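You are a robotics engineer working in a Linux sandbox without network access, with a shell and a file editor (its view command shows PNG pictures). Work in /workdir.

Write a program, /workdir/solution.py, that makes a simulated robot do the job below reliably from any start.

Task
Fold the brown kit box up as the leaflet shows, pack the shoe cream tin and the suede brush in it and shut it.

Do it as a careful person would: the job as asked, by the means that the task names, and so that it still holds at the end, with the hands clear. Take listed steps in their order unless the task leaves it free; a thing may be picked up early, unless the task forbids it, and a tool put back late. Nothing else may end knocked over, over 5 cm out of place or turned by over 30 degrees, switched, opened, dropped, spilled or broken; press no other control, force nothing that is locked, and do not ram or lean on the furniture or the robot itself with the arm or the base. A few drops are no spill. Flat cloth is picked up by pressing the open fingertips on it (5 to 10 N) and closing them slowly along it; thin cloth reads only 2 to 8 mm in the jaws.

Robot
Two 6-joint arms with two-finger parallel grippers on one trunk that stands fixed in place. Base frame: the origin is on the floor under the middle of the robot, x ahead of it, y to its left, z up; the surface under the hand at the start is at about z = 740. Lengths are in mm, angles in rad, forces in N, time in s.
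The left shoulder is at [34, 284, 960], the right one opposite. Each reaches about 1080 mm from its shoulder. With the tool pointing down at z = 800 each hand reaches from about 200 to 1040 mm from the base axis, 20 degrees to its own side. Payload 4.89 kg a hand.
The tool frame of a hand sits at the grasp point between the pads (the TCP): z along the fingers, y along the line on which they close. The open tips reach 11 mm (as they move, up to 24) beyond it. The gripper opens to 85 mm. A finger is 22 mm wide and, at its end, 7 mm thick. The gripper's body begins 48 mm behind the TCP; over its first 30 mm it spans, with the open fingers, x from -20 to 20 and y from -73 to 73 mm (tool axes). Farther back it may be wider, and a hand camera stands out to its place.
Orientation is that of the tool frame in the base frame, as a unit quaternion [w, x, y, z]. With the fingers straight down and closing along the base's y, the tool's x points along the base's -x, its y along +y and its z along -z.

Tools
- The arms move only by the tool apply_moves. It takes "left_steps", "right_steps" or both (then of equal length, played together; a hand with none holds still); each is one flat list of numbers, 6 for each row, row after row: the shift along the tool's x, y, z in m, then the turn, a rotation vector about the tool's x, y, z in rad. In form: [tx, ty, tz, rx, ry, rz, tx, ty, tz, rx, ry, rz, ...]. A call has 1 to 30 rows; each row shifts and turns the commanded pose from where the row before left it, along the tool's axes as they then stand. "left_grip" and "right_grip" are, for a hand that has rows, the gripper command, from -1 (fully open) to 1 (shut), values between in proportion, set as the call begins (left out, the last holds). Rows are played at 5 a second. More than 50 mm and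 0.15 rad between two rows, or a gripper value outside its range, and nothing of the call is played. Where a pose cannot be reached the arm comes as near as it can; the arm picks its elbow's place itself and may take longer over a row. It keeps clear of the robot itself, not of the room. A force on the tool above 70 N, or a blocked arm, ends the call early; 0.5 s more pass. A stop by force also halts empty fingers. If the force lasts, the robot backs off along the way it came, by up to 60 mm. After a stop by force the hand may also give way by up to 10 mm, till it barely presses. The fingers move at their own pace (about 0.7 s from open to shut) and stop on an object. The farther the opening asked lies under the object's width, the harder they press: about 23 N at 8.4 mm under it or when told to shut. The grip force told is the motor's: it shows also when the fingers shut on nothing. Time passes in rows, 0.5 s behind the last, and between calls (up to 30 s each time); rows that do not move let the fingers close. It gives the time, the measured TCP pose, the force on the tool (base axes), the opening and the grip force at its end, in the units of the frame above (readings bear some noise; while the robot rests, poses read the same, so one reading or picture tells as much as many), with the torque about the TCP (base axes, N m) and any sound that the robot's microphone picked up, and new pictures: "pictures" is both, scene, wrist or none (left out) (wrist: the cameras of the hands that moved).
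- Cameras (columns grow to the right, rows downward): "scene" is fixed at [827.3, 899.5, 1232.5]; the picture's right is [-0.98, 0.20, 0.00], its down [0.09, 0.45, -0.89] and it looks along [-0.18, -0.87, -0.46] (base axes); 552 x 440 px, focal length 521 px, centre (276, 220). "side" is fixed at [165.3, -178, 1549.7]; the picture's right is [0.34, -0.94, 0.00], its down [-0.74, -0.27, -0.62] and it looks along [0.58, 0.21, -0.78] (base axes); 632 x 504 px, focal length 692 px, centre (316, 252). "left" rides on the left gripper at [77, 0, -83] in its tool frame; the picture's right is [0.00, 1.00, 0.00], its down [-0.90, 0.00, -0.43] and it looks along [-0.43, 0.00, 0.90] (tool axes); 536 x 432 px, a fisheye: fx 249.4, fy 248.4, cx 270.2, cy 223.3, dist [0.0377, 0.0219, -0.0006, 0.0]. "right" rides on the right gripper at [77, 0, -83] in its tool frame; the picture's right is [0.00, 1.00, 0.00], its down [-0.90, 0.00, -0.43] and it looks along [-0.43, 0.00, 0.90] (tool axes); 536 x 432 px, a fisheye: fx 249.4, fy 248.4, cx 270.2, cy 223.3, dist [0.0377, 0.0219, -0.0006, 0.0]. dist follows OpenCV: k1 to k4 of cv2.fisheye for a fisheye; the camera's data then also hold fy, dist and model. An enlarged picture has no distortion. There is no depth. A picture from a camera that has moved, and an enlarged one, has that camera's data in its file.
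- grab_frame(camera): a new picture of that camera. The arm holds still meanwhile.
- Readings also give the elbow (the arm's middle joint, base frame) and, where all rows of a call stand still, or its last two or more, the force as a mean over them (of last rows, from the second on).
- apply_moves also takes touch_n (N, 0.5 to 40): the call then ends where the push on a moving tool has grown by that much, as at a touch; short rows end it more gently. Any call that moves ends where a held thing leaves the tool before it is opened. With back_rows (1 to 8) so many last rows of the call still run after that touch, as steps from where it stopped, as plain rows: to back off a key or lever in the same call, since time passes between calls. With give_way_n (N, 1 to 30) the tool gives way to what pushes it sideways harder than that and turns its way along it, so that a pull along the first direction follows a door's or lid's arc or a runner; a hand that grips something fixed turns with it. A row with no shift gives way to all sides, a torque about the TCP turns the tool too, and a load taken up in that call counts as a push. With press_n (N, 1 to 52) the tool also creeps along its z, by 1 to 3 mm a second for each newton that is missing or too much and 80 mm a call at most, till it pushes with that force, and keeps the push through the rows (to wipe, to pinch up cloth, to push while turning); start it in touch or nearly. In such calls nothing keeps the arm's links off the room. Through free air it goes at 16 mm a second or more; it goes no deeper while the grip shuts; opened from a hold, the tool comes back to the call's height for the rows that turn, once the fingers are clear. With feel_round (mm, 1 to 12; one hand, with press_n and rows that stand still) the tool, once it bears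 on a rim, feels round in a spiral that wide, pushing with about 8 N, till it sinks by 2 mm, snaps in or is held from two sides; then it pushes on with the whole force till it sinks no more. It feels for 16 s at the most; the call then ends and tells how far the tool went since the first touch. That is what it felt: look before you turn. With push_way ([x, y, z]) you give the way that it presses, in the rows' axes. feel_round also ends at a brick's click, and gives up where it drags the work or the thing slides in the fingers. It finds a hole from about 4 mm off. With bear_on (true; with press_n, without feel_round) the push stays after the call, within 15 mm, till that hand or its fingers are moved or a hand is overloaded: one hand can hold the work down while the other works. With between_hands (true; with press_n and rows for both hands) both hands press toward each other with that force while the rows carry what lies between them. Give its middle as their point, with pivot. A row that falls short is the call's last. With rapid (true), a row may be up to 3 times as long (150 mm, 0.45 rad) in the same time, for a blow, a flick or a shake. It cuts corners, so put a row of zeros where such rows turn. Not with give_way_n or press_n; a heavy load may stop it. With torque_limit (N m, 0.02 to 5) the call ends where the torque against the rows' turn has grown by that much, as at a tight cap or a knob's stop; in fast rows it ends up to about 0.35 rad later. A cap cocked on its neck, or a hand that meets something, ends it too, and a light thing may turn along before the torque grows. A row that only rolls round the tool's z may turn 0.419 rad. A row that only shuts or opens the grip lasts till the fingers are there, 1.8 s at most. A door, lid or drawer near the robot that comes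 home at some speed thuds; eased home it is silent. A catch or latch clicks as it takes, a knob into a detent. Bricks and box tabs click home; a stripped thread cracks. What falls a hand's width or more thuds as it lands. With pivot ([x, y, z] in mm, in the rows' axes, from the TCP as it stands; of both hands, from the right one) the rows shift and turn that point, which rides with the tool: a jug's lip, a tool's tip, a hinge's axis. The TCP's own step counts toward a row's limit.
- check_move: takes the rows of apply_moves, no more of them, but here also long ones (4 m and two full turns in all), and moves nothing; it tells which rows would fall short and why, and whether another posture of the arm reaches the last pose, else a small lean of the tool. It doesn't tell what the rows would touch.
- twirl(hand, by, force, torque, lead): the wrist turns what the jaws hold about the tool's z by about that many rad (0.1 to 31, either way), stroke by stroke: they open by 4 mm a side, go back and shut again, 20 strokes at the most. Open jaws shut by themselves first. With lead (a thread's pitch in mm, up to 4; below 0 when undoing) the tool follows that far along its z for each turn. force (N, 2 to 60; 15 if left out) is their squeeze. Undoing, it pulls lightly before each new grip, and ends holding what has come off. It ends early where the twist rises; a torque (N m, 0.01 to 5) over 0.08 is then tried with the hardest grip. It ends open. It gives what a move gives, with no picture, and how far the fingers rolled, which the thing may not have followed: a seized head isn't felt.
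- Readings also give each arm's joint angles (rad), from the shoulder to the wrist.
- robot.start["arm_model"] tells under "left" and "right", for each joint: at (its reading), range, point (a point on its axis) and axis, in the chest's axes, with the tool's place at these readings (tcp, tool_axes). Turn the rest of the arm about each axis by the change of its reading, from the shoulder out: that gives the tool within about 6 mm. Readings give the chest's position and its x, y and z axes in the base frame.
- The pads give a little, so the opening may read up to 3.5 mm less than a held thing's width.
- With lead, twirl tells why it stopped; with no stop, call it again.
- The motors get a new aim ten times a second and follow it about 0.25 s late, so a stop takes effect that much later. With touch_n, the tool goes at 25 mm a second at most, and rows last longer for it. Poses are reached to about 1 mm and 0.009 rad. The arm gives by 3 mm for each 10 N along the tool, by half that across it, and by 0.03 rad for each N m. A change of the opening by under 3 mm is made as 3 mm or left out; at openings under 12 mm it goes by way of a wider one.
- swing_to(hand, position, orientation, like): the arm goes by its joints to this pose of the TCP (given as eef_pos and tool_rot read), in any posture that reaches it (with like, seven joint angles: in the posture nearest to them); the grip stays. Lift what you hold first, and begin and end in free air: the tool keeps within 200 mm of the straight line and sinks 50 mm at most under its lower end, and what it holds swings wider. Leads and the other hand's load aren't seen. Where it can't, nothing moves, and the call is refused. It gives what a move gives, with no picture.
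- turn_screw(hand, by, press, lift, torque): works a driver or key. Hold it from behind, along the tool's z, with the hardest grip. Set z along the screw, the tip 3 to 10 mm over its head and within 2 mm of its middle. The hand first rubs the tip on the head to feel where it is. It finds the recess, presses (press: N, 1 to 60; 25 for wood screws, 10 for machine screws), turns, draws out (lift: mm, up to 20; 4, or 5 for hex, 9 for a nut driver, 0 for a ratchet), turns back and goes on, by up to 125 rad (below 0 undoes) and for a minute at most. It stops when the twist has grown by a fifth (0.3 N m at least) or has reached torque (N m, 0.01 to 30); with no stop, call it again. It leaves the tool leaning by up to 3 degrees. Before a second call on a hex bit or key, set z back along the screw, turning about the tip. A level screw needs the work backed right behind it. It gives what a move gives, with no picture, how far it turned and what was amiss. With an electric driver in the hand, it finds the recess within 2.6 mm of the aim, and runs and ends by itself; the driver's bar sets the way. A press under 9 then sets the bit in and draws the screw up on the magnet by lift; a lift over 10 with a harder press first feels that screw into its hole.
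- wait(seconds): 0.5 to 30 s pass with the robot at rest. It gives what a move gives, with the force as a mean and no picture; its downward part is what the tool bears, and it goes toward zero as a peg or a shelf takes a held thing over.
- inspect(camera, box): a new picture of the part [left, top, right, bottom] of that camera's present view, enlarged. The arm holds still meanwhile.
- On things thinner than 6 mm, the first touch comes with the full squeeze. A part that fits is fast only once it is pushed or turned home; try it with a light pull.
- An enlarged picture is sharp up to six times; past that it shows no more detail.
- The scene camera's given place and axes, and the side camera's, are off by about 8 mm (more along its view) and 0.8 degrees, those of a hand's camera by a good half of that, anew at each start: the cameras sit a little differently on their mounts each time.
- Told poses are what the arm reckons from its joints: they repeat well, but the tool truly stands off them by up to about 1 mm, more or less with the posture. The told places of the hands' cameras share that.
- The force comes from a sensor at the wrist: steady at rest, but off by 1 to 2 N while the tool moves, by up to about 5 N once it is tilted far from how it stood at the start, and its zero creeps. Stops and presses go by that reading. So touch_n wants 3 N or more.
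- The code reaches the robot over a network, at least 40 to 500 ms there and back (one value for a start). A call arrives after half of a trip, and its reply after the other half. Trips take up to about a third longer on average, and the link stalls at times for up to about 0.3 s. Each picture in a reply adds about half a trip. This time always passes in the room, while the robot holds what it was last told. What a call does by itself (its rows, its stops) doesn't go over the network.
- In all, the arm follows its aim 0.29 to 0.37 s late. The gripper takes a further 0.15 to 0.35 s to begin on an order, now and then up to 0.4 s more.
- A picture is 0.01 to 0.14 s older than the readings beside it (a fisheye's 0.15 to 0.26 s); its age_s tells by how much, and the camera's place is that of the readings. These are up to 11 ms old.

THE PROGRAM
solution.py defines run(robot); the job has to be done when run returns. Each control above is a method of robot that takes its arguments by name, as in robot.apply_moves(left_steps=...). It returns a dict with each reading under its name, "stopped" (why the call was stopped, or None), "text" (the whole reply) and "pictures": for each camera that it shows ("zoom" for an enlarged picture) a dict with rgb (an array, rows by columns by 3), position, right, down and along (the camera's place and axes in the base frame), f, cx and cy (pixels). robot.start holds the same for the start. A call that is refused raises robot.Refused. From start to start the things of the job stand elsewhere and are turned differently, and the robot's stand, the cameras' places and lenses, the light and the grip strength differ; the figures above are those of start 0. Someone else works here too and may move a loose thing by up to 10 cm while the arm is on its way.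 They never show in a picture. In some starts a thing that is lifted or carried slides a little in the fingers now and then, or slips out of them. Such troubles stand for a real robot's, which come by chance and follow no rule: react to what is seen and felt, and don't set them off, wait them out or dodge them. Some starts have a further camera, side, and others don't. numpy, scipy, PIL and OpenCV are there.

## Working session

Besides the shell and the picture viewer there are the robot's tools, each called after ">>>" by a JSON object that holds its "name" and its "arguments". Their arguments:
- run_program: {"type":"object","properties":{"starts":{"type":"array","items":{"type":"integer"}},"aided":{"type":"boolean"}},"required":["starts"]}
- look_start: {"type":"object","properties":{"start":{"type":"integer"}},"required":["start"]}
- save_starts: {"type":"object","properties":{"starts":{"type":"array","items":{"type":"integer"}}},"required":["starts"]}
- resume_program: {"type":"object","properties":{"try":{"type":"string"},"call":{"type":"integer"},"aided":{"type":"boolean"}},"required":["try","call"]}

Start 0 reads:
time_s: 0.0
left_eef_pos: [525.2, 196.0, 1072.3]
left_tool_rot: [0.0, 0.0, 1.0, 0.0]
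left_ft_force: [0.0, 0.0, 0.0]
left_wrist_torque: [0.0, 0.0, 0.0]
left_gripper_width: 85.1
left_grip_force: 0.1
left_joint angles: [0.185, 0.03, 0.0, 1.723, 1.752, 1.571, 0.187]
left_elbow: [71.1, 411.1, 1385.0]
right_eef_pos: [623.5, -282.7, 974.6]
right_tool_rot: [0.0, 0.001, 1.0, 0.0]
right_ft_force: [0.0, 0.0, 0.0]
right_wrist_torque: [0.0, 0.0, 0.0]
right_gripper_width: 85.1
right_grip_force: 0.0
right_joint angles: [0.005, 0.248, 0.0, 1.73, 1.979, 1.571, 0.007]
right_elbow: [164.0, -412.0, 1372.0]
chest position: [0.2, -0.0, 960.0]
chest axes: [[1.0, -0.0002, 0.0], [0.0002, 1.0, 0.0], [0.0, 0.0, 1.0]]
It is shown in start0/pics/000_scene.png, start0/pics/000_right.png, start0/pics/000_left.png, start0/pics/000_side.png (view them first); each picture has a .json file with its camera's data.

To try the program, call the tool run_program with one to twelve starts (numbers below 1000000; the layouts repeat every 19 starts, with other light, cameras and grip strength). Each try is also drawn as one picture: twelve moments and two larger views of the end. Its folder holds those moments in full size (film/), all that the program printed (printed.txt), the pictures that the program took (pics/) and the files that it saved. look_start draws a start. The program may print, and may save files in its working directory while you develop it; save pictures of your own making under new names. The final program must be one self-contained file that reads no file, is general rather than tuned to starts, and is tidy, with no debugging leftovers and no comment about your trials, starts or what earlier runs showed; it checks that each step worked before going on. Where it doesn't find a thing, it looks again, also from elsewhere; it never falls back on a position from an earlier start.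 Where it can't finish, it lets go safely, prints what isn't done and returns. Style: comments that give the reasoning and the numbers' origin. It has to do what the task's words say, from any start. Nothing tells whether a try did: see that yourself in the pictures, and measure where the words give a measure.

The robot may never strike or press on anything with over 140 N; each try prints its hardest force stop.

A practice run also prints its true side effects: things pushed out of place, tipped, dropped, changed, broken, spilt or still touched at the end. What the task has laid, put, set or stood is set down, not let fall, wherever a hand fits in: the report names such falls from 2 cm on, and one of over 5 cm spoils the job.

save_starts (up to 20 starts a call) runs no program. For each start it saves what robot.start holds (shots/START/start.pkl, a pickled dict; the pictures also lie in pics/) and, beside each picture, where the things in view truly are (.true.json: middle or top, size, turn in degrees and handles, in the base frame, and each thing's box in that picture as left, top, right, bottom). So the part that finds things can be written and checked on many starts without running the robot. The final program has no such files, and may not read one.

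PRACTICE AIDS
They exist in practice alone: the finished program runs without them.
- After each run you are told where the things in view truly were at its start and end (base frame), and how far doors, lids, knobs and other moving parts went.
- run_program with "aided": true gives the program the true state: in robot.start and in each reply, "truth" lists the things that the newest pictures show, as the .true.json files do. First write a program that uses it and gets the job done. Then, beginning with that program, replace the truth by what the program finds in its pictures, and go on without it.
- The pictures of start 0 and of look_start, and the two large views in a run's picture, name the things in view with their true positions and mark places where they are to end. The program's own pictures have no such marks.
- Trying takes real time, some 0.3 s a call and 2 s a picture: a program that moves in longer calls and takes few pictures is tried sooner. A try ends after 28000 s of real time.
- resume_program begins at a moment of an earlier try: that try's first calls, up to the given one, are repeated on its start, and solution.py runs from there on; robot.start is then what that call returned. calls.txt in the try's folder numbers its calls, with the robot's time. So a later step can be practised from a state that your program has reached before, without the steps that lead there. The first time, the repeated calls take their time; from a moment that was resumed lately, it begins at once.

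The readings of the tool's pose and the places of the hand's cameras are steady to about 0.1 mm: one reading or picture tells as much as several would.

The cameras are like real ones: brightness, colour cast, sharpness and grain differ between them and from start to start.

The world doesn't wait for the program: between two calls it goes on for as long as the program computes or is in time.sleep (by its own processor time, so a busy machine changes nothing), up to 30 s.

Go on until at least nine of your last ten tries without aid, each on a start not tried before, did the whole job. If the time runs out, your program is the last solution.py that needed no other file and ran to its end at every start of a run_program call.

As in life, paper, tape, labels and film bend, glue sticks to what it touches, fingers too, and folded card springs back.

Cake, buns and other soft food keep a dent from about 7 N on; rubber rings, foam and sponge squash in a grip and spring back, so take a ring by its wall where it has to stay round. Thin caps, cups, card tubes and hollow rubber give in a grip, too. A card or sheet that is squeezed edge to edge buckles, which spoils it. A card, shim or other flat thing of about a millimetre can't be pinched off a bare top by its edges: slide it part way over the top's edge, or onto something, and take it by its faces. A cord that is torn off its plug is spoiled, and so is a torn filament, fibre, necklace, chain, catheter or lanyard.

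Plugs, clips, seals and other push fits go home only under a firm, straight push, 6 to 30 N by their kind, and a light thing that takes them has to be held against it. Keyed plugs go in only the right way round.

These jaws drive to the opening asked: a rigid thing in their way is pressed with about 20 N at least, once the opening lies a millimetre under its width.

```bash
cd /workdir; ls -laR . | head -50; for f in start0/pics/*.json; do echo $f; cat $f; echo; done
```

```text
.:
total 16
drwxr-xr-x  4 agent agent 4096 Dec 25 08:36 .
drwxr-xr-x 22 root  root  4096 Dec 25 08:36 ..
drwxr-xr-x  2 agent agent 4096 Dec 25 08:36 pics
drwxr-xr-x  3 agent agent 4096 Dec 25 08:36 start0

./pics:
total 8
drwxr-xr-x 2 agent agent 4096 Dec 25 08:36 .
drwxr-xr-x 4 agent agent 4096 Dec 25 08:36 ..

./start0:
total 12
drwxr-xr-x 3 agent agent 4096 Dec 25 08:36 .
drwxr-xr-x 4 agent agent 4096 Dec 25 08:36 ..
drwxr-xr-x 2 agent agent 4096 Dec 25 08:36 pics

./start0/pics:
total 1500
drwxr-xr-x 2 agent agent   4096 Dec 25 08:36 .
drwxr-xr-x 3 agent agent   4096 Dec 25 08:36 ..
-rw-r--r-- 1 agent agent    266 Jan  1  1970 000_left.json
-rw-r--r-- 1 agent agent 297035 Jan  1  1970 000_left.png
-rw-r--r-- 1 agent agent    265 Jan  1  1970 000_right.json
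-rw-r--r-- 1 agent agent 380838 Jan  1  1970 000_right.png
-rw-r--r-- 1 agent agent    194 Jan  1  1970 000_scene.json
-rw-r--r-- 1 agent agent 381235 Jan  1  1970 000_scene.png
-rw-r--r-- 1 agent agent    196 Jan  1  1970 000_side.json
-rw-r--r-- 1 agent agent 443320 Jan  1  1970 000_side.png
start0/pics/000_left.json
{"position": [447.9, 195.7, 1154.7], "right": [-0.0011, 1.0, -0.0001], "down": [0.9028, 0.001, 0.4302], "along": [0.4302, 0.0004, -0.9028], "f": 249.4, "cx": 270.2, "cy": 223.3, "fy": 248.4, "dist": [0.0377, 0.0219, -0.0006, 0.0], "model": "fisheye", "age_s": 0.203}
start0/pics/000_right.json
{"position": [546.6, -283.4, 1057.4], "right": [-0.0002, 1.0, 0.0006], "down": [0.9027, -0.0, 0.4302], "along": [0.4302, 0.0006, -0.9027], "f": 249.4, "cx": 270.2, "cy": 223.3, "fy": 248.4, "dist": [0.0377, 0.0219, -0.0006, 0.0], "model": "fisheye", "age_s": 0.176}
start0/pics/000_scene.json
{"position": [827.3, 899.5, 1232.5], "right": [-0.9801, 0.1985, 0.0], "down": [0.0912, 0.45, -0.8884], "along": [-0.1764, -0.8707, -0.4592], "f": 520.7, "cx": 276.0, "cy": 220.0, "age_s": 0.034}
start0/pics/000_side.json
{"position": [165.3, -178.0, 1549.7], "right": [0.3396, -0.9406, 0.0], "down": [-0.7372, -0.2662, -0.621], "along": [0.5841, 0.2109, -0.7838], "f": 692.4, "cx": 316.0, "cy": 252.0, "age_s": 0.044}
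```

View /workdir/start0/pics/000_scene.png

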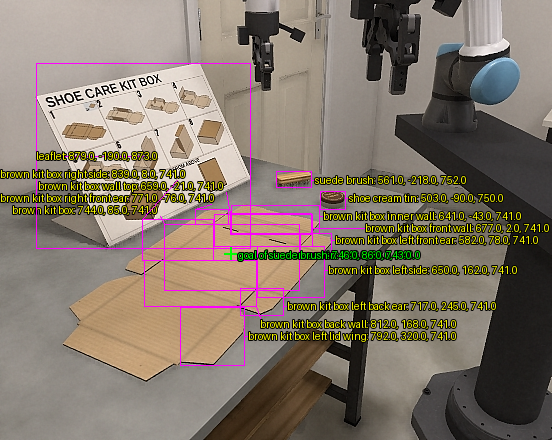

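View /workdir/start0/pics/000_side.png

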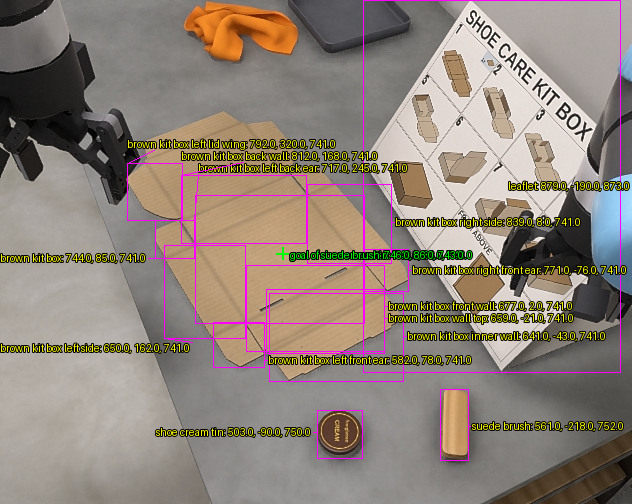

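View /workdir/start0/pics/000_left.png

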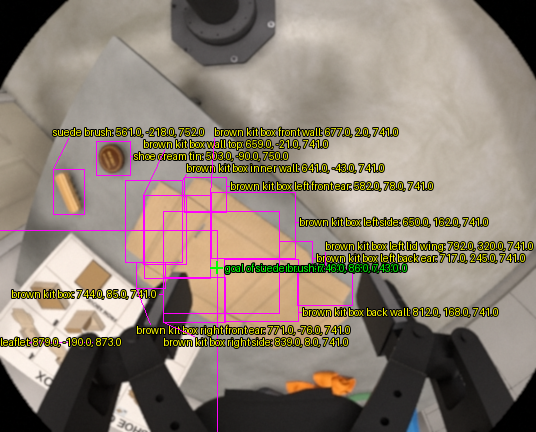

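View /workdir/start0/pics/000_right.png

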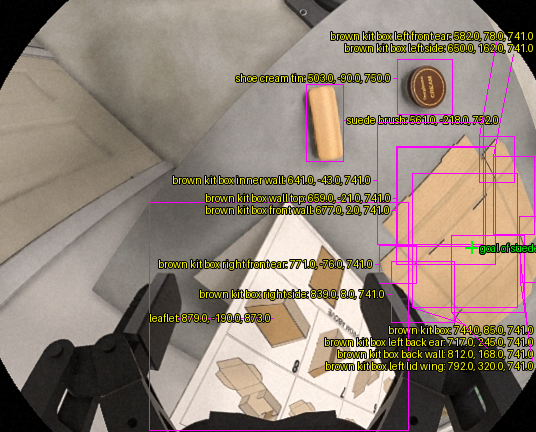

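>>> {"name": "save_starts", "arguments": {"starts": [0,1,2,3,4,5,6,7,8,9,10,11,12,13,14,15,16,17,18]}}

```text
shots/0: start.pkl, pics/000_scene.true.json, pics/000_right.true.json, pics/000_left.true.json, pics/000_side.true.json
shots/1: start.pkl, pics/000_scene.true.json, pics/000_right.true.json, pics/000_left.true.json, pics/000_side.true.json
shots/2: start.pkl, pics/000_scene.true.json, pics/000_right.true.json, pics/000_left.true.json, pics/000_side.true.json
shots/3: start.pkl, pics/000_scene.true.json, pics/000_right.true.json, pics/000_left.true.json, pics/000_side.true.json
shots/4: start.pkl, pics/000_scene.true.json, pics/000_right.true.json, pics/000_left.true.json, pics/000_side.true.json
shots/5: start.pkl, pics/000_scene.true.json, pics/000_right.true.json, pics/000_left.true.json, pics/000_side.true.json
shots/6: start.pkl, pics/000_scene.true.json, pics/000_right.true.json, pics/000_left.true.json, pics/000_side.true.json
shots/7: start.pkl, pics/000_scene.true.json, pics/000_right.true.json, pics/000_left.true.json, pics/000_side.true.json
shots/8: start.pkl, pics/000_scene.true.json, pics/000_right.true.json, pics/000_left.true.json, pics/000_side.true.json
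shots/9: start.pkl, pics/000_scene.true.json, pics/000_right.true.json, pics/000_left.true.json, pics/000_side.true.json
shots/10: start.pkl, pics/000_scene.true.json, pics/000_right.true.json, pics/000_left.true.json, pics/000_side.true.json
shots/11: start.pkl, pics/000_scene.true.json, pics/000_right.true.json, pics/000_left.true.json, pics/000_side.true.json
shots/12: start.pkl, pics/000_scene.true.json, pics/000_right.true.json, pics/000_left.true.json, pics/000_side.true.json
shots/13: start.pkl, pics/000_scene.true.json, pics/000_right.true.json, pics/000_left.true.json, pics/000_side.true.json
shots/14: start.pkl, pics/000_scene.true.json, pics/000_right.true.json, pics/000_left.true.json, pics/000_side.true.json
shots/15: start.pkl, pics/000_scene.true.json, pics/000_right.true.json, pics/000_left.true.json, pics/000_side.true.json
shots/16: start.pkl, pics/000_scene.true.json, pics/000_right.true.json, pics/000_left.true.json, pics/000_side.true.json
shots/17: start.pkl, pics/000_scene.true.json, pics/000_right.true.json, pics/000_left.true.json, pics/000_side.true.json
shots/18: start.pkl, pics/000_scene.true.json, pics/000_right.true.json, pics/000_left.true.json, pics/000_side.true.json
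```

```bash
cd /workdir; nproc; free -g; python3 -V; python3 -c "import cv2, scipy, numpy; print(cv2.__version__, scipy.__version__, numpy.__version__)"; pip list 2>/dev/null
```

```text
2
               total        used        free      shared  buff/cache   available
Mem:               3           0           3           0           0           3
Swap:              0           0           0
Python 3.13.15
4.12.0 1.16.1 2.3.5
```

```bash
cd /workdir; ls shots/0 shots/0/pics; for c in scene side left right; do echo $c; cat shots/0/pics/000_$c.true.json; echo; done; python3 -c "
import pickle
d=pickle.load(open('shots/0/start.pkl','rb'))
for k,v in d.items():
    if k=='pictures':
        for c,p in v.items(): print(c,{a:(b if a!='rgb' else b.shape) for a,b in p.items()})
    else: print(k,v)
"
```

```text
shots/0:
pics
start.pkl

shots/0/pics:
000_left.json
000_left.png
000_left.true.json
000_right.json
000_right.png
000_right.true.json
000_scene.json
000_scene.png
000_scene.true.json
000_side.json
000_side.png
000_side.true.json
scene
{"time_s": 0.0, "things": [{"name": "brown kit box", "centre": [744.0, 85.0, 741.0], "size": [193.0, 163.0, 3.0], "yaw": -39.0, "tilt": 0, "foot_top_z": [740.0, 743.0], "box": [164, 224, 299, 290]}, {"name": "shoe cream tin", "centre": [503.0, -90.0, 750.0], "size": [54.0, 54.0, 21.0], "yaw": -163.0, "tilt": 0, "foot_top_z": [740.0, 761.0], "box": [320, 191, 345, 209]}, {"name": "brown kit box inside", "top": [746.0, 86.0, 743.0], "size": [166.0, 126.0], "yaw": -39.0}, {"name": "suede brush", "centre": [561.0, -218.0, 752.0], "size": [85.0, 30.0, 24.0], "yaw": -169.0, "tilt": 0, "foot_top_z": [740.0, 764.0], "box": [276, 171, 311, 187]}, {"name": "leaflet", "centre": [879.0, -190.0, 873.0], "size": [420.0, 193.0, 265.0], "yaw": -138.0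, "tilt": 0, "foot_top_z": [740.0, 1005.0], "box": [36, 63, 250, 248]}, {"name": "brown kit box inner wall", "centre": [641.0, -43.0, 741.0], "handles": [[630.0, -56.0, 741.0]], "moves": "turns", "axis": [-0.78, 0.63, 0.0], "pivot": [657.0, -23.0, 741.0], "now": -0.0, "shut_open": [90.0, 0.0], "box": [231, 205, 319, 233]}, {"name": "brown kit box right front ear", "centre": [771.0, -76.0, 741.0], "handles": [[754.0, -91.0, 741.0]], "moves": "turns", "axis": [-0.78, 0.63, 0.0], "pivot": [790.0, -53.0, 741.0], "now": -0.0, "shut_open": [90.0, 0.0], "box": [195, 209, 228, 224]}, {"name": "brown kit box wall top", "centre": [659.0, -21.0, 741.0], "moves": "turns", "axis": [-0.78, 0.63, 0.0], "pivot": [661.0, -18.0, 741.0], "now": -0.0, "shut_open": [90.0, 0.0], "box": [230, 213, 311, 234]}, {"name": "brown kit box left side", "centre": [650.0, 162.0, 741.0], "moves": "turns", "axis": [0.63, 0.78, 0.0], "pivot": [670.0, 146.0, 741.0], "now": 0.0, "shut_open": [90.0, 0.0], "box": [257, 246, 324, 297]}, {"name": "brown kit box left front ear", "centre": [582.0, 78.0, 741.0], "handles": [[576.0, 54.0, 741.0]], "moves": "turns", "axis": [-0.78, 0.63, 0.0], "pivot": [600.0, 102.0, 741.0], "now": -0.0, "shut_open": [90.0, 0.0], "box": [300, 233, 331, 252]}, {"name": "brown kit box front wall", "centre": [677.0, 2.0, 741.0], "moves": "turns", "axis": [-0.78, 0.63, 0.0], "pivot": [693.0, 21.0, 741.0], "now": -0.0, "shut_open": [90.0, 0.0], "box": [214, 214, 312, 246]}, {"name": "brown kit box left back ear", "centre": [717.0, 245.0, 741.0], "handles": [[739.0, 255.0, 741.0]], "moves": "turns", "axis": [0.78, -0.63, 0.0], "pivot": [699.0, 223.0, 741.0], "now": 0.0, "shut_open": [90.0, 0.0], "box": [240, 288, 283, 315]}, {"name": "brown kit box right side", "centre": [839.0, 8.0, 741.0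], "moves": "turns", "axis": [-0.63, -0.78, 0.0], "pivot": [819.0, 24.0, 741.0], "now": 0.0, "shut_open": [90.0, 0.0], "box": [142, 219, 213, 260]}, {"name": "brown kit box back wall", "centre": [812.0, 168.0, 741.0], "moves": "turns", "axis": [0.78, -0.63, 0.0], "pivot": [796.0, 148.0, 741.0], "now": -0.0, "shut_open": [90.0, 0.0], "box": [144, 260, 256, 306]}, {"name": "brown kit box left lid wing", "centre": [792.0, 320.0, 741.0], "handles": [[788.0, 339.0, 741.0]], "moves": "turns", "axis": [0.63, 0.78, 0.0], "pivot": [805.0, 305.0, 741.0], "now": 0.0, "shut_open": [90.0, 0.0], "box": [180, 307, 244, 365]}]}
side
{"time_s": 0.0, "things": [{"name": "brown kit box", "centre": [744.0, 85.0, 741.0], "size": [193.0, 163.0, 3.0], "yaw": -39.0, "tilt": 0, "foot_top_z": [740.0, 743.0], "box": [195, 195, 364, 323]}, {"name": "shoe cream tin", "centre": [503.0, -90.0, 750.0], "size": [54.0, 54.0, 21.0], "yaw": -163.0, "tilt": 0, "foot_top_z": [740.0, 761.0], "box": [317, 410, 362, 458]}, {"name": "brown kit box inside", "top": [746.0, 86.0, 743.0], "size": [166.0, 126.0], "yaw": -39.0}, {"name": "suede brush", "centre": [561.0, -218.0, 752.0], "size": [85.0, 30.0, 24.0], "yaw": -169.0, "tilt": 0, "foot_top_z": [740.0, 764.0], "box": [440, 389, 468, 460]}, {"name": "leaflet", "centre": [879.0, -190.0, 873.0], "size": [420.0, 193.0, 265.0], "yaw": -138.0, "tilt": 0, "foot_top_z": [740.0, 1005.0], "box": [363, 0, 620, 372]}, {"name": "brown kit box inner wall", "centre": [641.0, -43.0, 741.0], "handles": [[630.0, -56.0, 741.0]], "moves": "turns", "axis": [-0.78, 0.63, 0.0], "pivot": [657.0, -23.0, 741.0], "now": -0.0, "shut_open": [90.0, 0.0], "box": [269, 293, 403, 381]}, {"name": "brown kit box right front ear", "centre": [771.0, -76.0, 741.0], "handles": [[754.0, -91.0, 741.0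]], "moves": "turns", "axis": [-0.78, 0.63, 0.0], "pivot": [790.0, -53.0, 741.0], "now": -0.0, "shut_open": [90.0, 0.0], "box": [364, 249, 408, 291]}, {"name": "brown kit box wall top", "centre": [659.0, -21.0, 741.0], "moves": "turns", "axis": [-0.78, 0.63, 0.0], "pivot": [661.0, -18.0, 741.0], "now": -0.0, "shut_open": [90.0, 0.0], "box": [266, 289, 384, 353]}, {"name": "brown kit box left side", "centre": [650.0, 162.0, 741.0], "moves": "turns", "axis": [0.63, 0.78, 0.0], "pivot": [670.0, 146.0, 741.0], "now": 0.0, "shut_open": [90.0, 0.0], "box": [164, 245, 245, 338]}, {"name": "brown kit box left front ear", "centre": [582.0, 78.0, 741.0], "handles": [[576.0, 54.0, 741.0]], "moves": "turns", "axis": [-0.78, 0.63, 0.0], "pivot": [600.0, 102.0, 741.0], "now": -0.0, "shut_open": [90.0, 0.0], "box": [213, 322, 264, 367]}, {"name": "brown kit box front wall", "centre": [677.0, 2.0, 741.0], "moves": "turns", "axis": [-0.78, 0.63, 0.0], "pivot": [693.0, 21.0, 741.0], "now": -0.0, "shut_open": [90.0, 0.0], "box": [246, 265, 384, 351]}, {"name": "brown kit box left back ear", "centre": [717.0, 245.0, 741.0], "handles": [[739.0, 255.0, 741.0]], "moves": "turns", "axis": [0.78, -0.63, 0.0], "pivot": [699.0, 223.0, 741.0], "now": 0.0, "shut_open": [90.0, 0.0], "box": [155, 220, 194, 258]}, {"name": "brown kit box right side", "centre": [839.0, 8.0, 741.0], "moves": "turns", "axis": [-0.63, -0.78, 0.0], "pivot": [819.0, 24.0, 741.0], "now": 0.0, "shut_open": [90.0, 0.0], "box": [307, 184, 391, 263]}, {"name": "brown kit box back wall", "centre": [812.0, 168.0, 741.0], "moves": "turns", "axis": [0.78, -0.63, 0.0], "pivot": [796.0, 148.0, 741.0], "now": -0.0, "shut_open": [90.0, 0.0], "box": [181, 175, 306, 243]}, {"name": "brown kit box left lid wing", "centre": [792.0, 320.0, 741.0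], "handles": [[788.0, 339.0, 741.0]], "moves": "turns", "axis": [0.63, 0.78, 0.0], "pivot": [805.0, 305.0, 741.0], "now": 0.0, "shut_open": [90.0, 0.0], "box": [127, 163, 182, 220]}]}
left
{"time_s": 0.0, "things": [{"name": "brown kit box", "centre": [744.0, 85.0, 741.0], "size": [193.0, 163.0, 3.0], "yaw": -39.0, "tilt": 0, "foot_top_z": [740.0, 743.0], "box": [163, 211, 279, 313]}, {"name": "shoe cream tin", "centre": [503.0, -90.0, 750.0], "size": [54.0, 54.0, 21.0], "yaw": -163.0, "tilt": 0, "foot_top_z": [740.0, 761.0], "box": [96, 141, 130, 175]}, {"name": "brown kit box inside", "top": [746.0, 86.0, 743.0], "size": [166.0, 126.0], "yaw": -39.0}, {"name": "suede brush", "centre": [561.0, -218.0, 752.0], "size": [85.0, 30.0, 24.0], "yaw": -169.0, "tilt": 0, "foot_top_z": [740.0, 764.0], "box": [53, 169, 84, 214]}, {"name": "leaflet", "centre": [879.0, -190.0, 873.0], "size": [420.0, 193.0, 265.0], "yaw": -138.0, "tilt": 0, "foot_top_z": [740.0, 1005.0], "box": [-32, 230, 217, 453]}, {"name": "brown kit box inner wall", "centre": [641.0, -43.0, 741.0], "handles": [[630.0, -56.0, 741.0]], "moves": "turns", "axis": [-0.78, 0.63, 0.0], "pivot": [657.0, -23.0, 741.0], "now": -0.0, "shut_open": [90.0, 0.0], "box": [125, 180, 182, 262]}, {"name": "brown kit box right front ear", "centre": [771.0, -76.0, 741.0], "handles": [[754.0, -91.0, 741.0]], "moves": "turns", "axis": [-0.78, 0.63, 0.0], "pivot": [790.0, -53.0, 741.0], "now": -0.0, "shut_open": [90.0, 0.0], "box": [136, 262, 165, 288]}, {"name": "brown kit box wall top", "centre": [659.0, -21.0, 741.0], "moves": "turns", "axis": [-0.78, 0.63, 0.0], "pivot": [661.0, -18.0, 741.0], "now": -0.0, "shut_open": [90.0, 0.0], "box": [143, 195, 186, 264]}, {"name": "brown kit box left side", "centre": [650.0, 162.0, 741.0], "moves":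 "turns", "axis": [0.63, 0.78, 0.0], "pivot": [670.0, 146.0, 741.0], "now": 0.0, "shut_open": [90.0, 0.0], "box": [211, 192, 295, 258]}, {"name": "brown kit box left front ear", "centre": [582.0, 78.0, 741.0], "handles": [[576.0, 54.0, 741.0]], "moves": "turns", "axis": [-0.78, 0.63, 0.0], "pivot": [600.0, 102.0, 741.0], "now": -0.0, "shut_open": [90.0, 0.0], "box": [184, 177, 226, 212]}, {"name": "brown kit box front wall", "centre": [677.0, 2.0, 741.0], "moves": "turns", "axis": [-0.78, 0.63, 0.0], "pivot": [693.0, 21.0, 741.0], "now": -0.0, "shut_open": [90.0, 0.0], "box": [144, 195, 210, 278]}, {"name": "brown kit box left back ear", "centre": [717.0, 245.0, 741.0], "handles": [[739.0, 255.0, 741.0]], "moves": "turns", "axis": [0.78, -0.63, 0.0], "pivot": [699.0, 223.0, 741.0], "now": 0.0, "shut_open": [90.0, 0.0], "box": [279, 241, 312, 272]}, {"name": "brown kit box right side", "centre": [839.0, 8.0, 741.0], "moves": "turns", "axis": [-0.63, -0.78, 0.0], "pivot": [819.0, 24.0, 741.0], "now": 0.0, "shut_open": [90.0, 0.0], "box": [163, 277, 225, 322]}, {"name": "brown kit box back wall", "centre": [812.0, 168.0, 741.0], "moves": "turns", "axis": [0.78, -0.63, 0.0], "pivot": [796.0, 148.0, 741.0], "now": -0.0, "shut_open": [90.0, 0.0], "box": [224, 259, 298, 321]}, {"name": "brown kit box left lid wing", "centre": [792.0, 320.0, 741.0], "handles": [[788.0, 339.0, 741.0]], "moves": "turns", "axis": [0.63, 0.78, 0.0], "pivot": [805.0, 305.0, 741.0], "now": 0.0, "shut_open": [90.0, 0.0], "box": [297, 269, 352, 305]}]}
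right
{"time_s": 0.0, "things": [{"name": "brown kit box", "centre": [744.0, 85.0, 741.0], "size": [193.0, 163.0, 3.0], "yaw": -39.0, "tilt": 0, "foot_top_z": [740.0, 743.0], "box": [412, 173, 517, 307]}, {"name": "shoe cream tin", "centre": [503.0, -90.0, 750.0], "size": [54.0, 54.0, 21.0], "yaw": -163.0, "tilt": 0, "foot_top_z": [740.0, 761.0], "box": [397, 59, 452, 114]}, {"name": "brown kit box inside", "top": [746.0, 86.0, 743.0], "size": [166.0, 126.0], "yaw": -39.0}, {"name": "suede brush", "centre": [561.0, -218.0, 752.0], "size": [85.0, 30.0, 24.0], "yaw": -169.0, "tilt": 0, "foot_top_z": [740.0, 764.0], "box": [306, 84, 343, 161]}, {"name": "leaflet", "centre": [879.0, -190.0, 873.0], "size": [420.0, 193.0, 265.0], "yaw": -138.0, "tilt": 0, "foot_top_z": [740.0, 1005.0], "box": [149, 202, 408, 430]}, {"name": "brown kit box inner wall", "centre": [641.0, -43.0, 741.0], "handles": [[630.0, -56.0, 741.0]], "moves": "turns", "axis": [-0.78, 0.63, 0.0], "pivot": [657.0, -23.0, 741.0], "now": -0.0, "shut_open": [90.0, 0.0], "box": [377, 122, 483, 244]}, {"name": "brown kit box right front ear", "centre": [771.0, -76.0, 741.0], "handles": [[754.0, -91.0, 741.0]], "moves": "turns", "axis": [-0.78, 0.63, 0.0], "pivot": [790.0, -53.0, 741.0], "now": -0.0, "shut_open": [90.0, 0.0], "box": [379, 245, 416, 283]}, {"name": "brown kit box wall top", "centre": [659.0, -21.0, 741.0], "moves": "turns", "axis": [-0.78, 0.63, 0.0], "pivot": [661.0, -18.0, 741.0], "now": -0.0, "shut_open": [90.0, 0.0], "box": [397, 147, 485, 246]}, {"name": "brown kit box left side", "centre": [650.0, 162.0, 741.0], "moves": "turns", "axis": [0.63, 0.78, 0.0], "pivot": [670.0, 146.0, 741.0], "now": 0.0, "shut_open": [90.0, 0.0], "box": [493, 156, 534, 234]}, {"name": "brown kit box left front ear",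 "centre": [582.0, 78.0, 741.0], "handles": [[576.0, 54.0, 741.0]], "moves": "turns", "axis": [-0.78, 0.63, 0.0], "pivot": [600.0, 102.0, 741.0], "now": -0.0, "shut_open": [90.0, 0.0], "box": [479, 136, 514, 182]}, {"name": "brown kit box front wall", "centre": [677.0, 2.0, 741.0], "moves": "turns", "axis": [-0.78, 0.63, 0.0], "pivot": [693.0, 21.0, 741.0], "now": -0.0, "shut_open": [90.0, 0.0], "box": [396, 146, 495, 264]}, {"name": "brown kit box left back ear", "centre": [717.0, 245.0, 741.0], "handles": [[739.0, 255.0, 741.0]], "moves": "turns", "axis": [0.78, -0.63, 0.0], "pivot": [699.0, 223.0, 741.0], "now": 0.0, "shut_open": [90.0, 0.0], "box": [519, 216, 537, 249]}, {"name": "brown kit box right side", "centre": [839.0, 8.0, 741.0], "moves": "turns", "axis": [-0.63, -0.78, 0.0], "pivot": [819.0, 24.0, 741.0], "now": 0.0, "shut_open": [90.0, 0.0], "box": [391, 261, 454, 322]}, {"name": "brown kit box back wall", "centre": [812.0, 168.0, 741.0], "moves": "turns", "axis": [0.78, -0.63, 0.0], "pivot": [796.0, 148.0, 741.0], "now": -0.0, "shut_open": [90.0, 0.0], "box": [451, 235, 524, 312]}, {"name": "brown kit box left lid wing", "centre": [792.0, 320.0, 741.0], "handles": [[788.0, 339.0, 741.0]], "moves": "turns", "axis": [0.63, 0.78, 0.0], "pivot": [805.0, 305.0, 741.0], "now": 0.0, "shut_open": [90.0, 0.0], "box": [520, 245, 544, 282]}]}
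stopped None
text time_s: 0.0
left_eef_pos: [525.2, 196.0, 1072.3]
left_tool_rot: [0.0, 0.0, 1.0, 0.0]
left_ft_force: [0.0, 0.0, 0.0]
left_wrist_torque: [0.0, 0.0, 0.0]
left_gripper_width: 85.1
left_grip_force: 0.1
left_joint angles: [0.185, 0.03, 0.0, 1.723, 1.752, 1.571, 0.187]
left_elbow: [71.1, 411.1, 1385.0]
right_eef_pos: [623.5, -282.7, 974.6]
right_tool_rot: [0.0, 0.001, 1.0, 0.0]
right_ft_force: [0.0, 0.0, 0.0]
right_wrist_torque: [0.0, 0.0, 0.0]
right_gripper_width: 85.1
right_grip_force: 0.0
right_joint angles: [0.005, 0.248, 0.0, 1.73, 1.979, 1.571, 0.007]
right_elbow: [164.0, -412.0, 1372.0]
chest position: [0.2, -0.0, 960.0]
chest axes: [[1.0, -0.0002, 0.0], [0.0002, 1.0, 0.0], [0.0, 0.0, 1.0]]
time_s 0.0
left_eef_pos [525.2, 196.0, 1072.3]
left_tool_rot [0.0, 0.0, 1.0, 0.0]
left_ft_force [0.0, 0.0, 0.0]
left_wrist_torque [0.0, 0.0, 0.0]
left_gripper_width 85.1
left_grip_force 0.1
left_joint angles [0.185, 0.03, 0.0, 1.723, 1.752, 1.571, 0.187]
left_elbow [71.1, 411.1, 1385.0]
right_eef_pos [623.5, -282.7, 974.6]
right_tool_rot [0.0, 0.001, 1.0, 0.0]
right_ft_force [0.0, 0.0, 0.0]
right_wrist_torque [0.0, 0.0, 0.0]
right_gripper_width 85.1
right_grip_force 0.0
right_joint angles [0.005, 0.248, 0.0, 1.73, 1.979, 1.571, 0.007]
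right_elbow [164.0, -412.0, 1372.0]
chest position [0.2, -0.0, 960.0]
chest axes [[1.0, -0.0002, 0.0], [0.0002, 1.0, 0.0], [0.0, 0.0, 1.0]]
scene {'position': array([ 827.3,  899.5, 1232.5]), 'right': array([-0.9801,  0.1985,  0.    ]), 'down': array([ 0.0912,  0.45  , -0.8884]), 'along': array([-0.1764, -0.8707, -0.4592]), 'f': 520.7, 'cx': 276.0, 'cy': 220.0, 'age_s': 0.034, 'rgb': (440, 552, 3)}
right {'position': array([ 546.6, -283.4, 1057.4]), 'right': array([-2.e-04,  1.e+00,  6.e-04]), 'down': array([ 0.9027, -0.    ,  0.4302]), 'along': array([ 4.302e-01,  6.000e-04, -9.027e-01]), 'f': 249.4, 'cx': 270.2, 'cy': 223.3, 'fy': 248.4, 'dist': array([ 0.0377,  0.0219, -0.0006,  0.    ]), 'model': 'fisheye', 'age_s': 0.176, 'rgb': (432, 536, 3)}
left {'position': array([ 447.9,  195.7, 1154.7]), 'right': array([-1.1e-03,  1.0e+00, -1.0e-04]), 'down': array([0.9028, 0.001 , 0.4302]), 'along': array([ 4.302e-01,  4.000e-04, -9.028e-01]), 'f': 249.4, 'cx': 270.2, 'cy': 223.3, 'fy': 248.4, 'dist': array([ 0.0377,  0.0219, -0.0006,  0.    ]), 'model': 'fisheye', 'age_s': 0.203, 'rgb': (432, 536, 3)}
side {'position': array([ 165.3, -178. , 1549.7]), 'right': array([ 0.3396, -0.9406,  0.    ]), 'down': array([-0.7372, -0.2662, -0.621 ]), 'along': array([ 0.5841,  0.2109, -0.7838]), 'f': 692.4, 'cx': 316.0, 'cy': 252.0, 'age_s': 0.044, 'rgb': (504, 632, 3)}
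arm_model {'left': {'at': [0.1857, 0.03019, 0.0, 1.72194, 1.75283, 1.5701, 0.18605], 'range': [[-2.96706, 2.96706], [-1.65806, 1.95477], [0.0, 0.0], [0.03491, 2.86234], [-1.15192, 4.76475], [-2.96706, 2.96706], [-3.05433, 3.05433]], 'point': [[60.0, 420.0, 0.0], [34.5, 284.4, 0.0], [34.5, 284.4, 0.0], [71.3, 410.8, 424.8], [450.2, 339.5, 354.1], [426.8, 214.7, 354.1], [525.1, 196.2, 254.2]], 'axis': [[0.0, 0.0, -1.0], [0.1847, 0.9828, 0.0], [0.0, 0.0, 0.0], [0.1847, 0.9828, 0.0], [-0.1847, -0.9828, 0.0], [0.9828, -0.1847, 0.0007], [-0.0005, 0.0008, 1.0]], 'slides': [False, False, False, False, False, False, False], 'tcp': [525.2, 196.0, 112.1], 'tool_axes': [[-1.0, -0.0002, -0.0005], [-0.0002, 1.0, -0.0008], [0.0005, -0.0008, -1.0]]}, 'right': {'at': [0.00611, 0.24836, 0.0, 1.73032, 1.97938, 1.57097, 0.00681], 'range': [[-2.96706, 2.96706], [-1.65806, 1.95477], [0.0, 0.0], [0.03491, 2.86234], [-1.15192, 4.76475], [-2.96706, 2.96706], [-3.05433, 3.05433]], 'point': [[60.0, -420.0, 0.0], [59.2, -282.0, 0.0], [59.2, -282.0, 0.0], [164.4, -412.4, 412.0], [524.3, -410.2, 256.5], [523.5, -283.2, 256.5], [623.6, -282.6, 156.5]], 'axis': [[0.0, 0.0, 1.0], [-0.0061, 1.0, 0.0], [0.0, 0.0, 0.0], [-0.0061, 1.0, 0.0], [0.0061, -1.0, 0.0], [-1.0, -0.0061, -0.0006], [0.0006, -0.0002, -1.0]], 'slides': [False, False, False, False, False, False, False], 'tcp': [623.6, -282.6, 14.5], 'tool_axes': [[-1.0, 0.0007, -0.0006], [0.0007, 1.0, -0.0002], [0.0006, -0.0002, -1.0]]}}
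```

```bash
cd /workdir; mkdir -p tmp; python3 -c "
from PIL import Image, ImageDraw
for part,rng in enumerate([range(0,9),range(9,19)]):
    n=len(rng)
    W=Image.new('RGB',(552*3,440*((n+2)//3)))
    for i,s in enumerate(rng):
        im=Image.open(f'shots/{s}/pics/000_scene.png').convert('RGB')
        im=im.resize((552,440))
        ImageDraw.Draw(im).text((5,5),str(s),fill='red')
        W.paste(im,(552*(i%3),440*(i//3)))
    W.save(f'tmp/scenes{part}.png')
"
```

```text
(no output)
```

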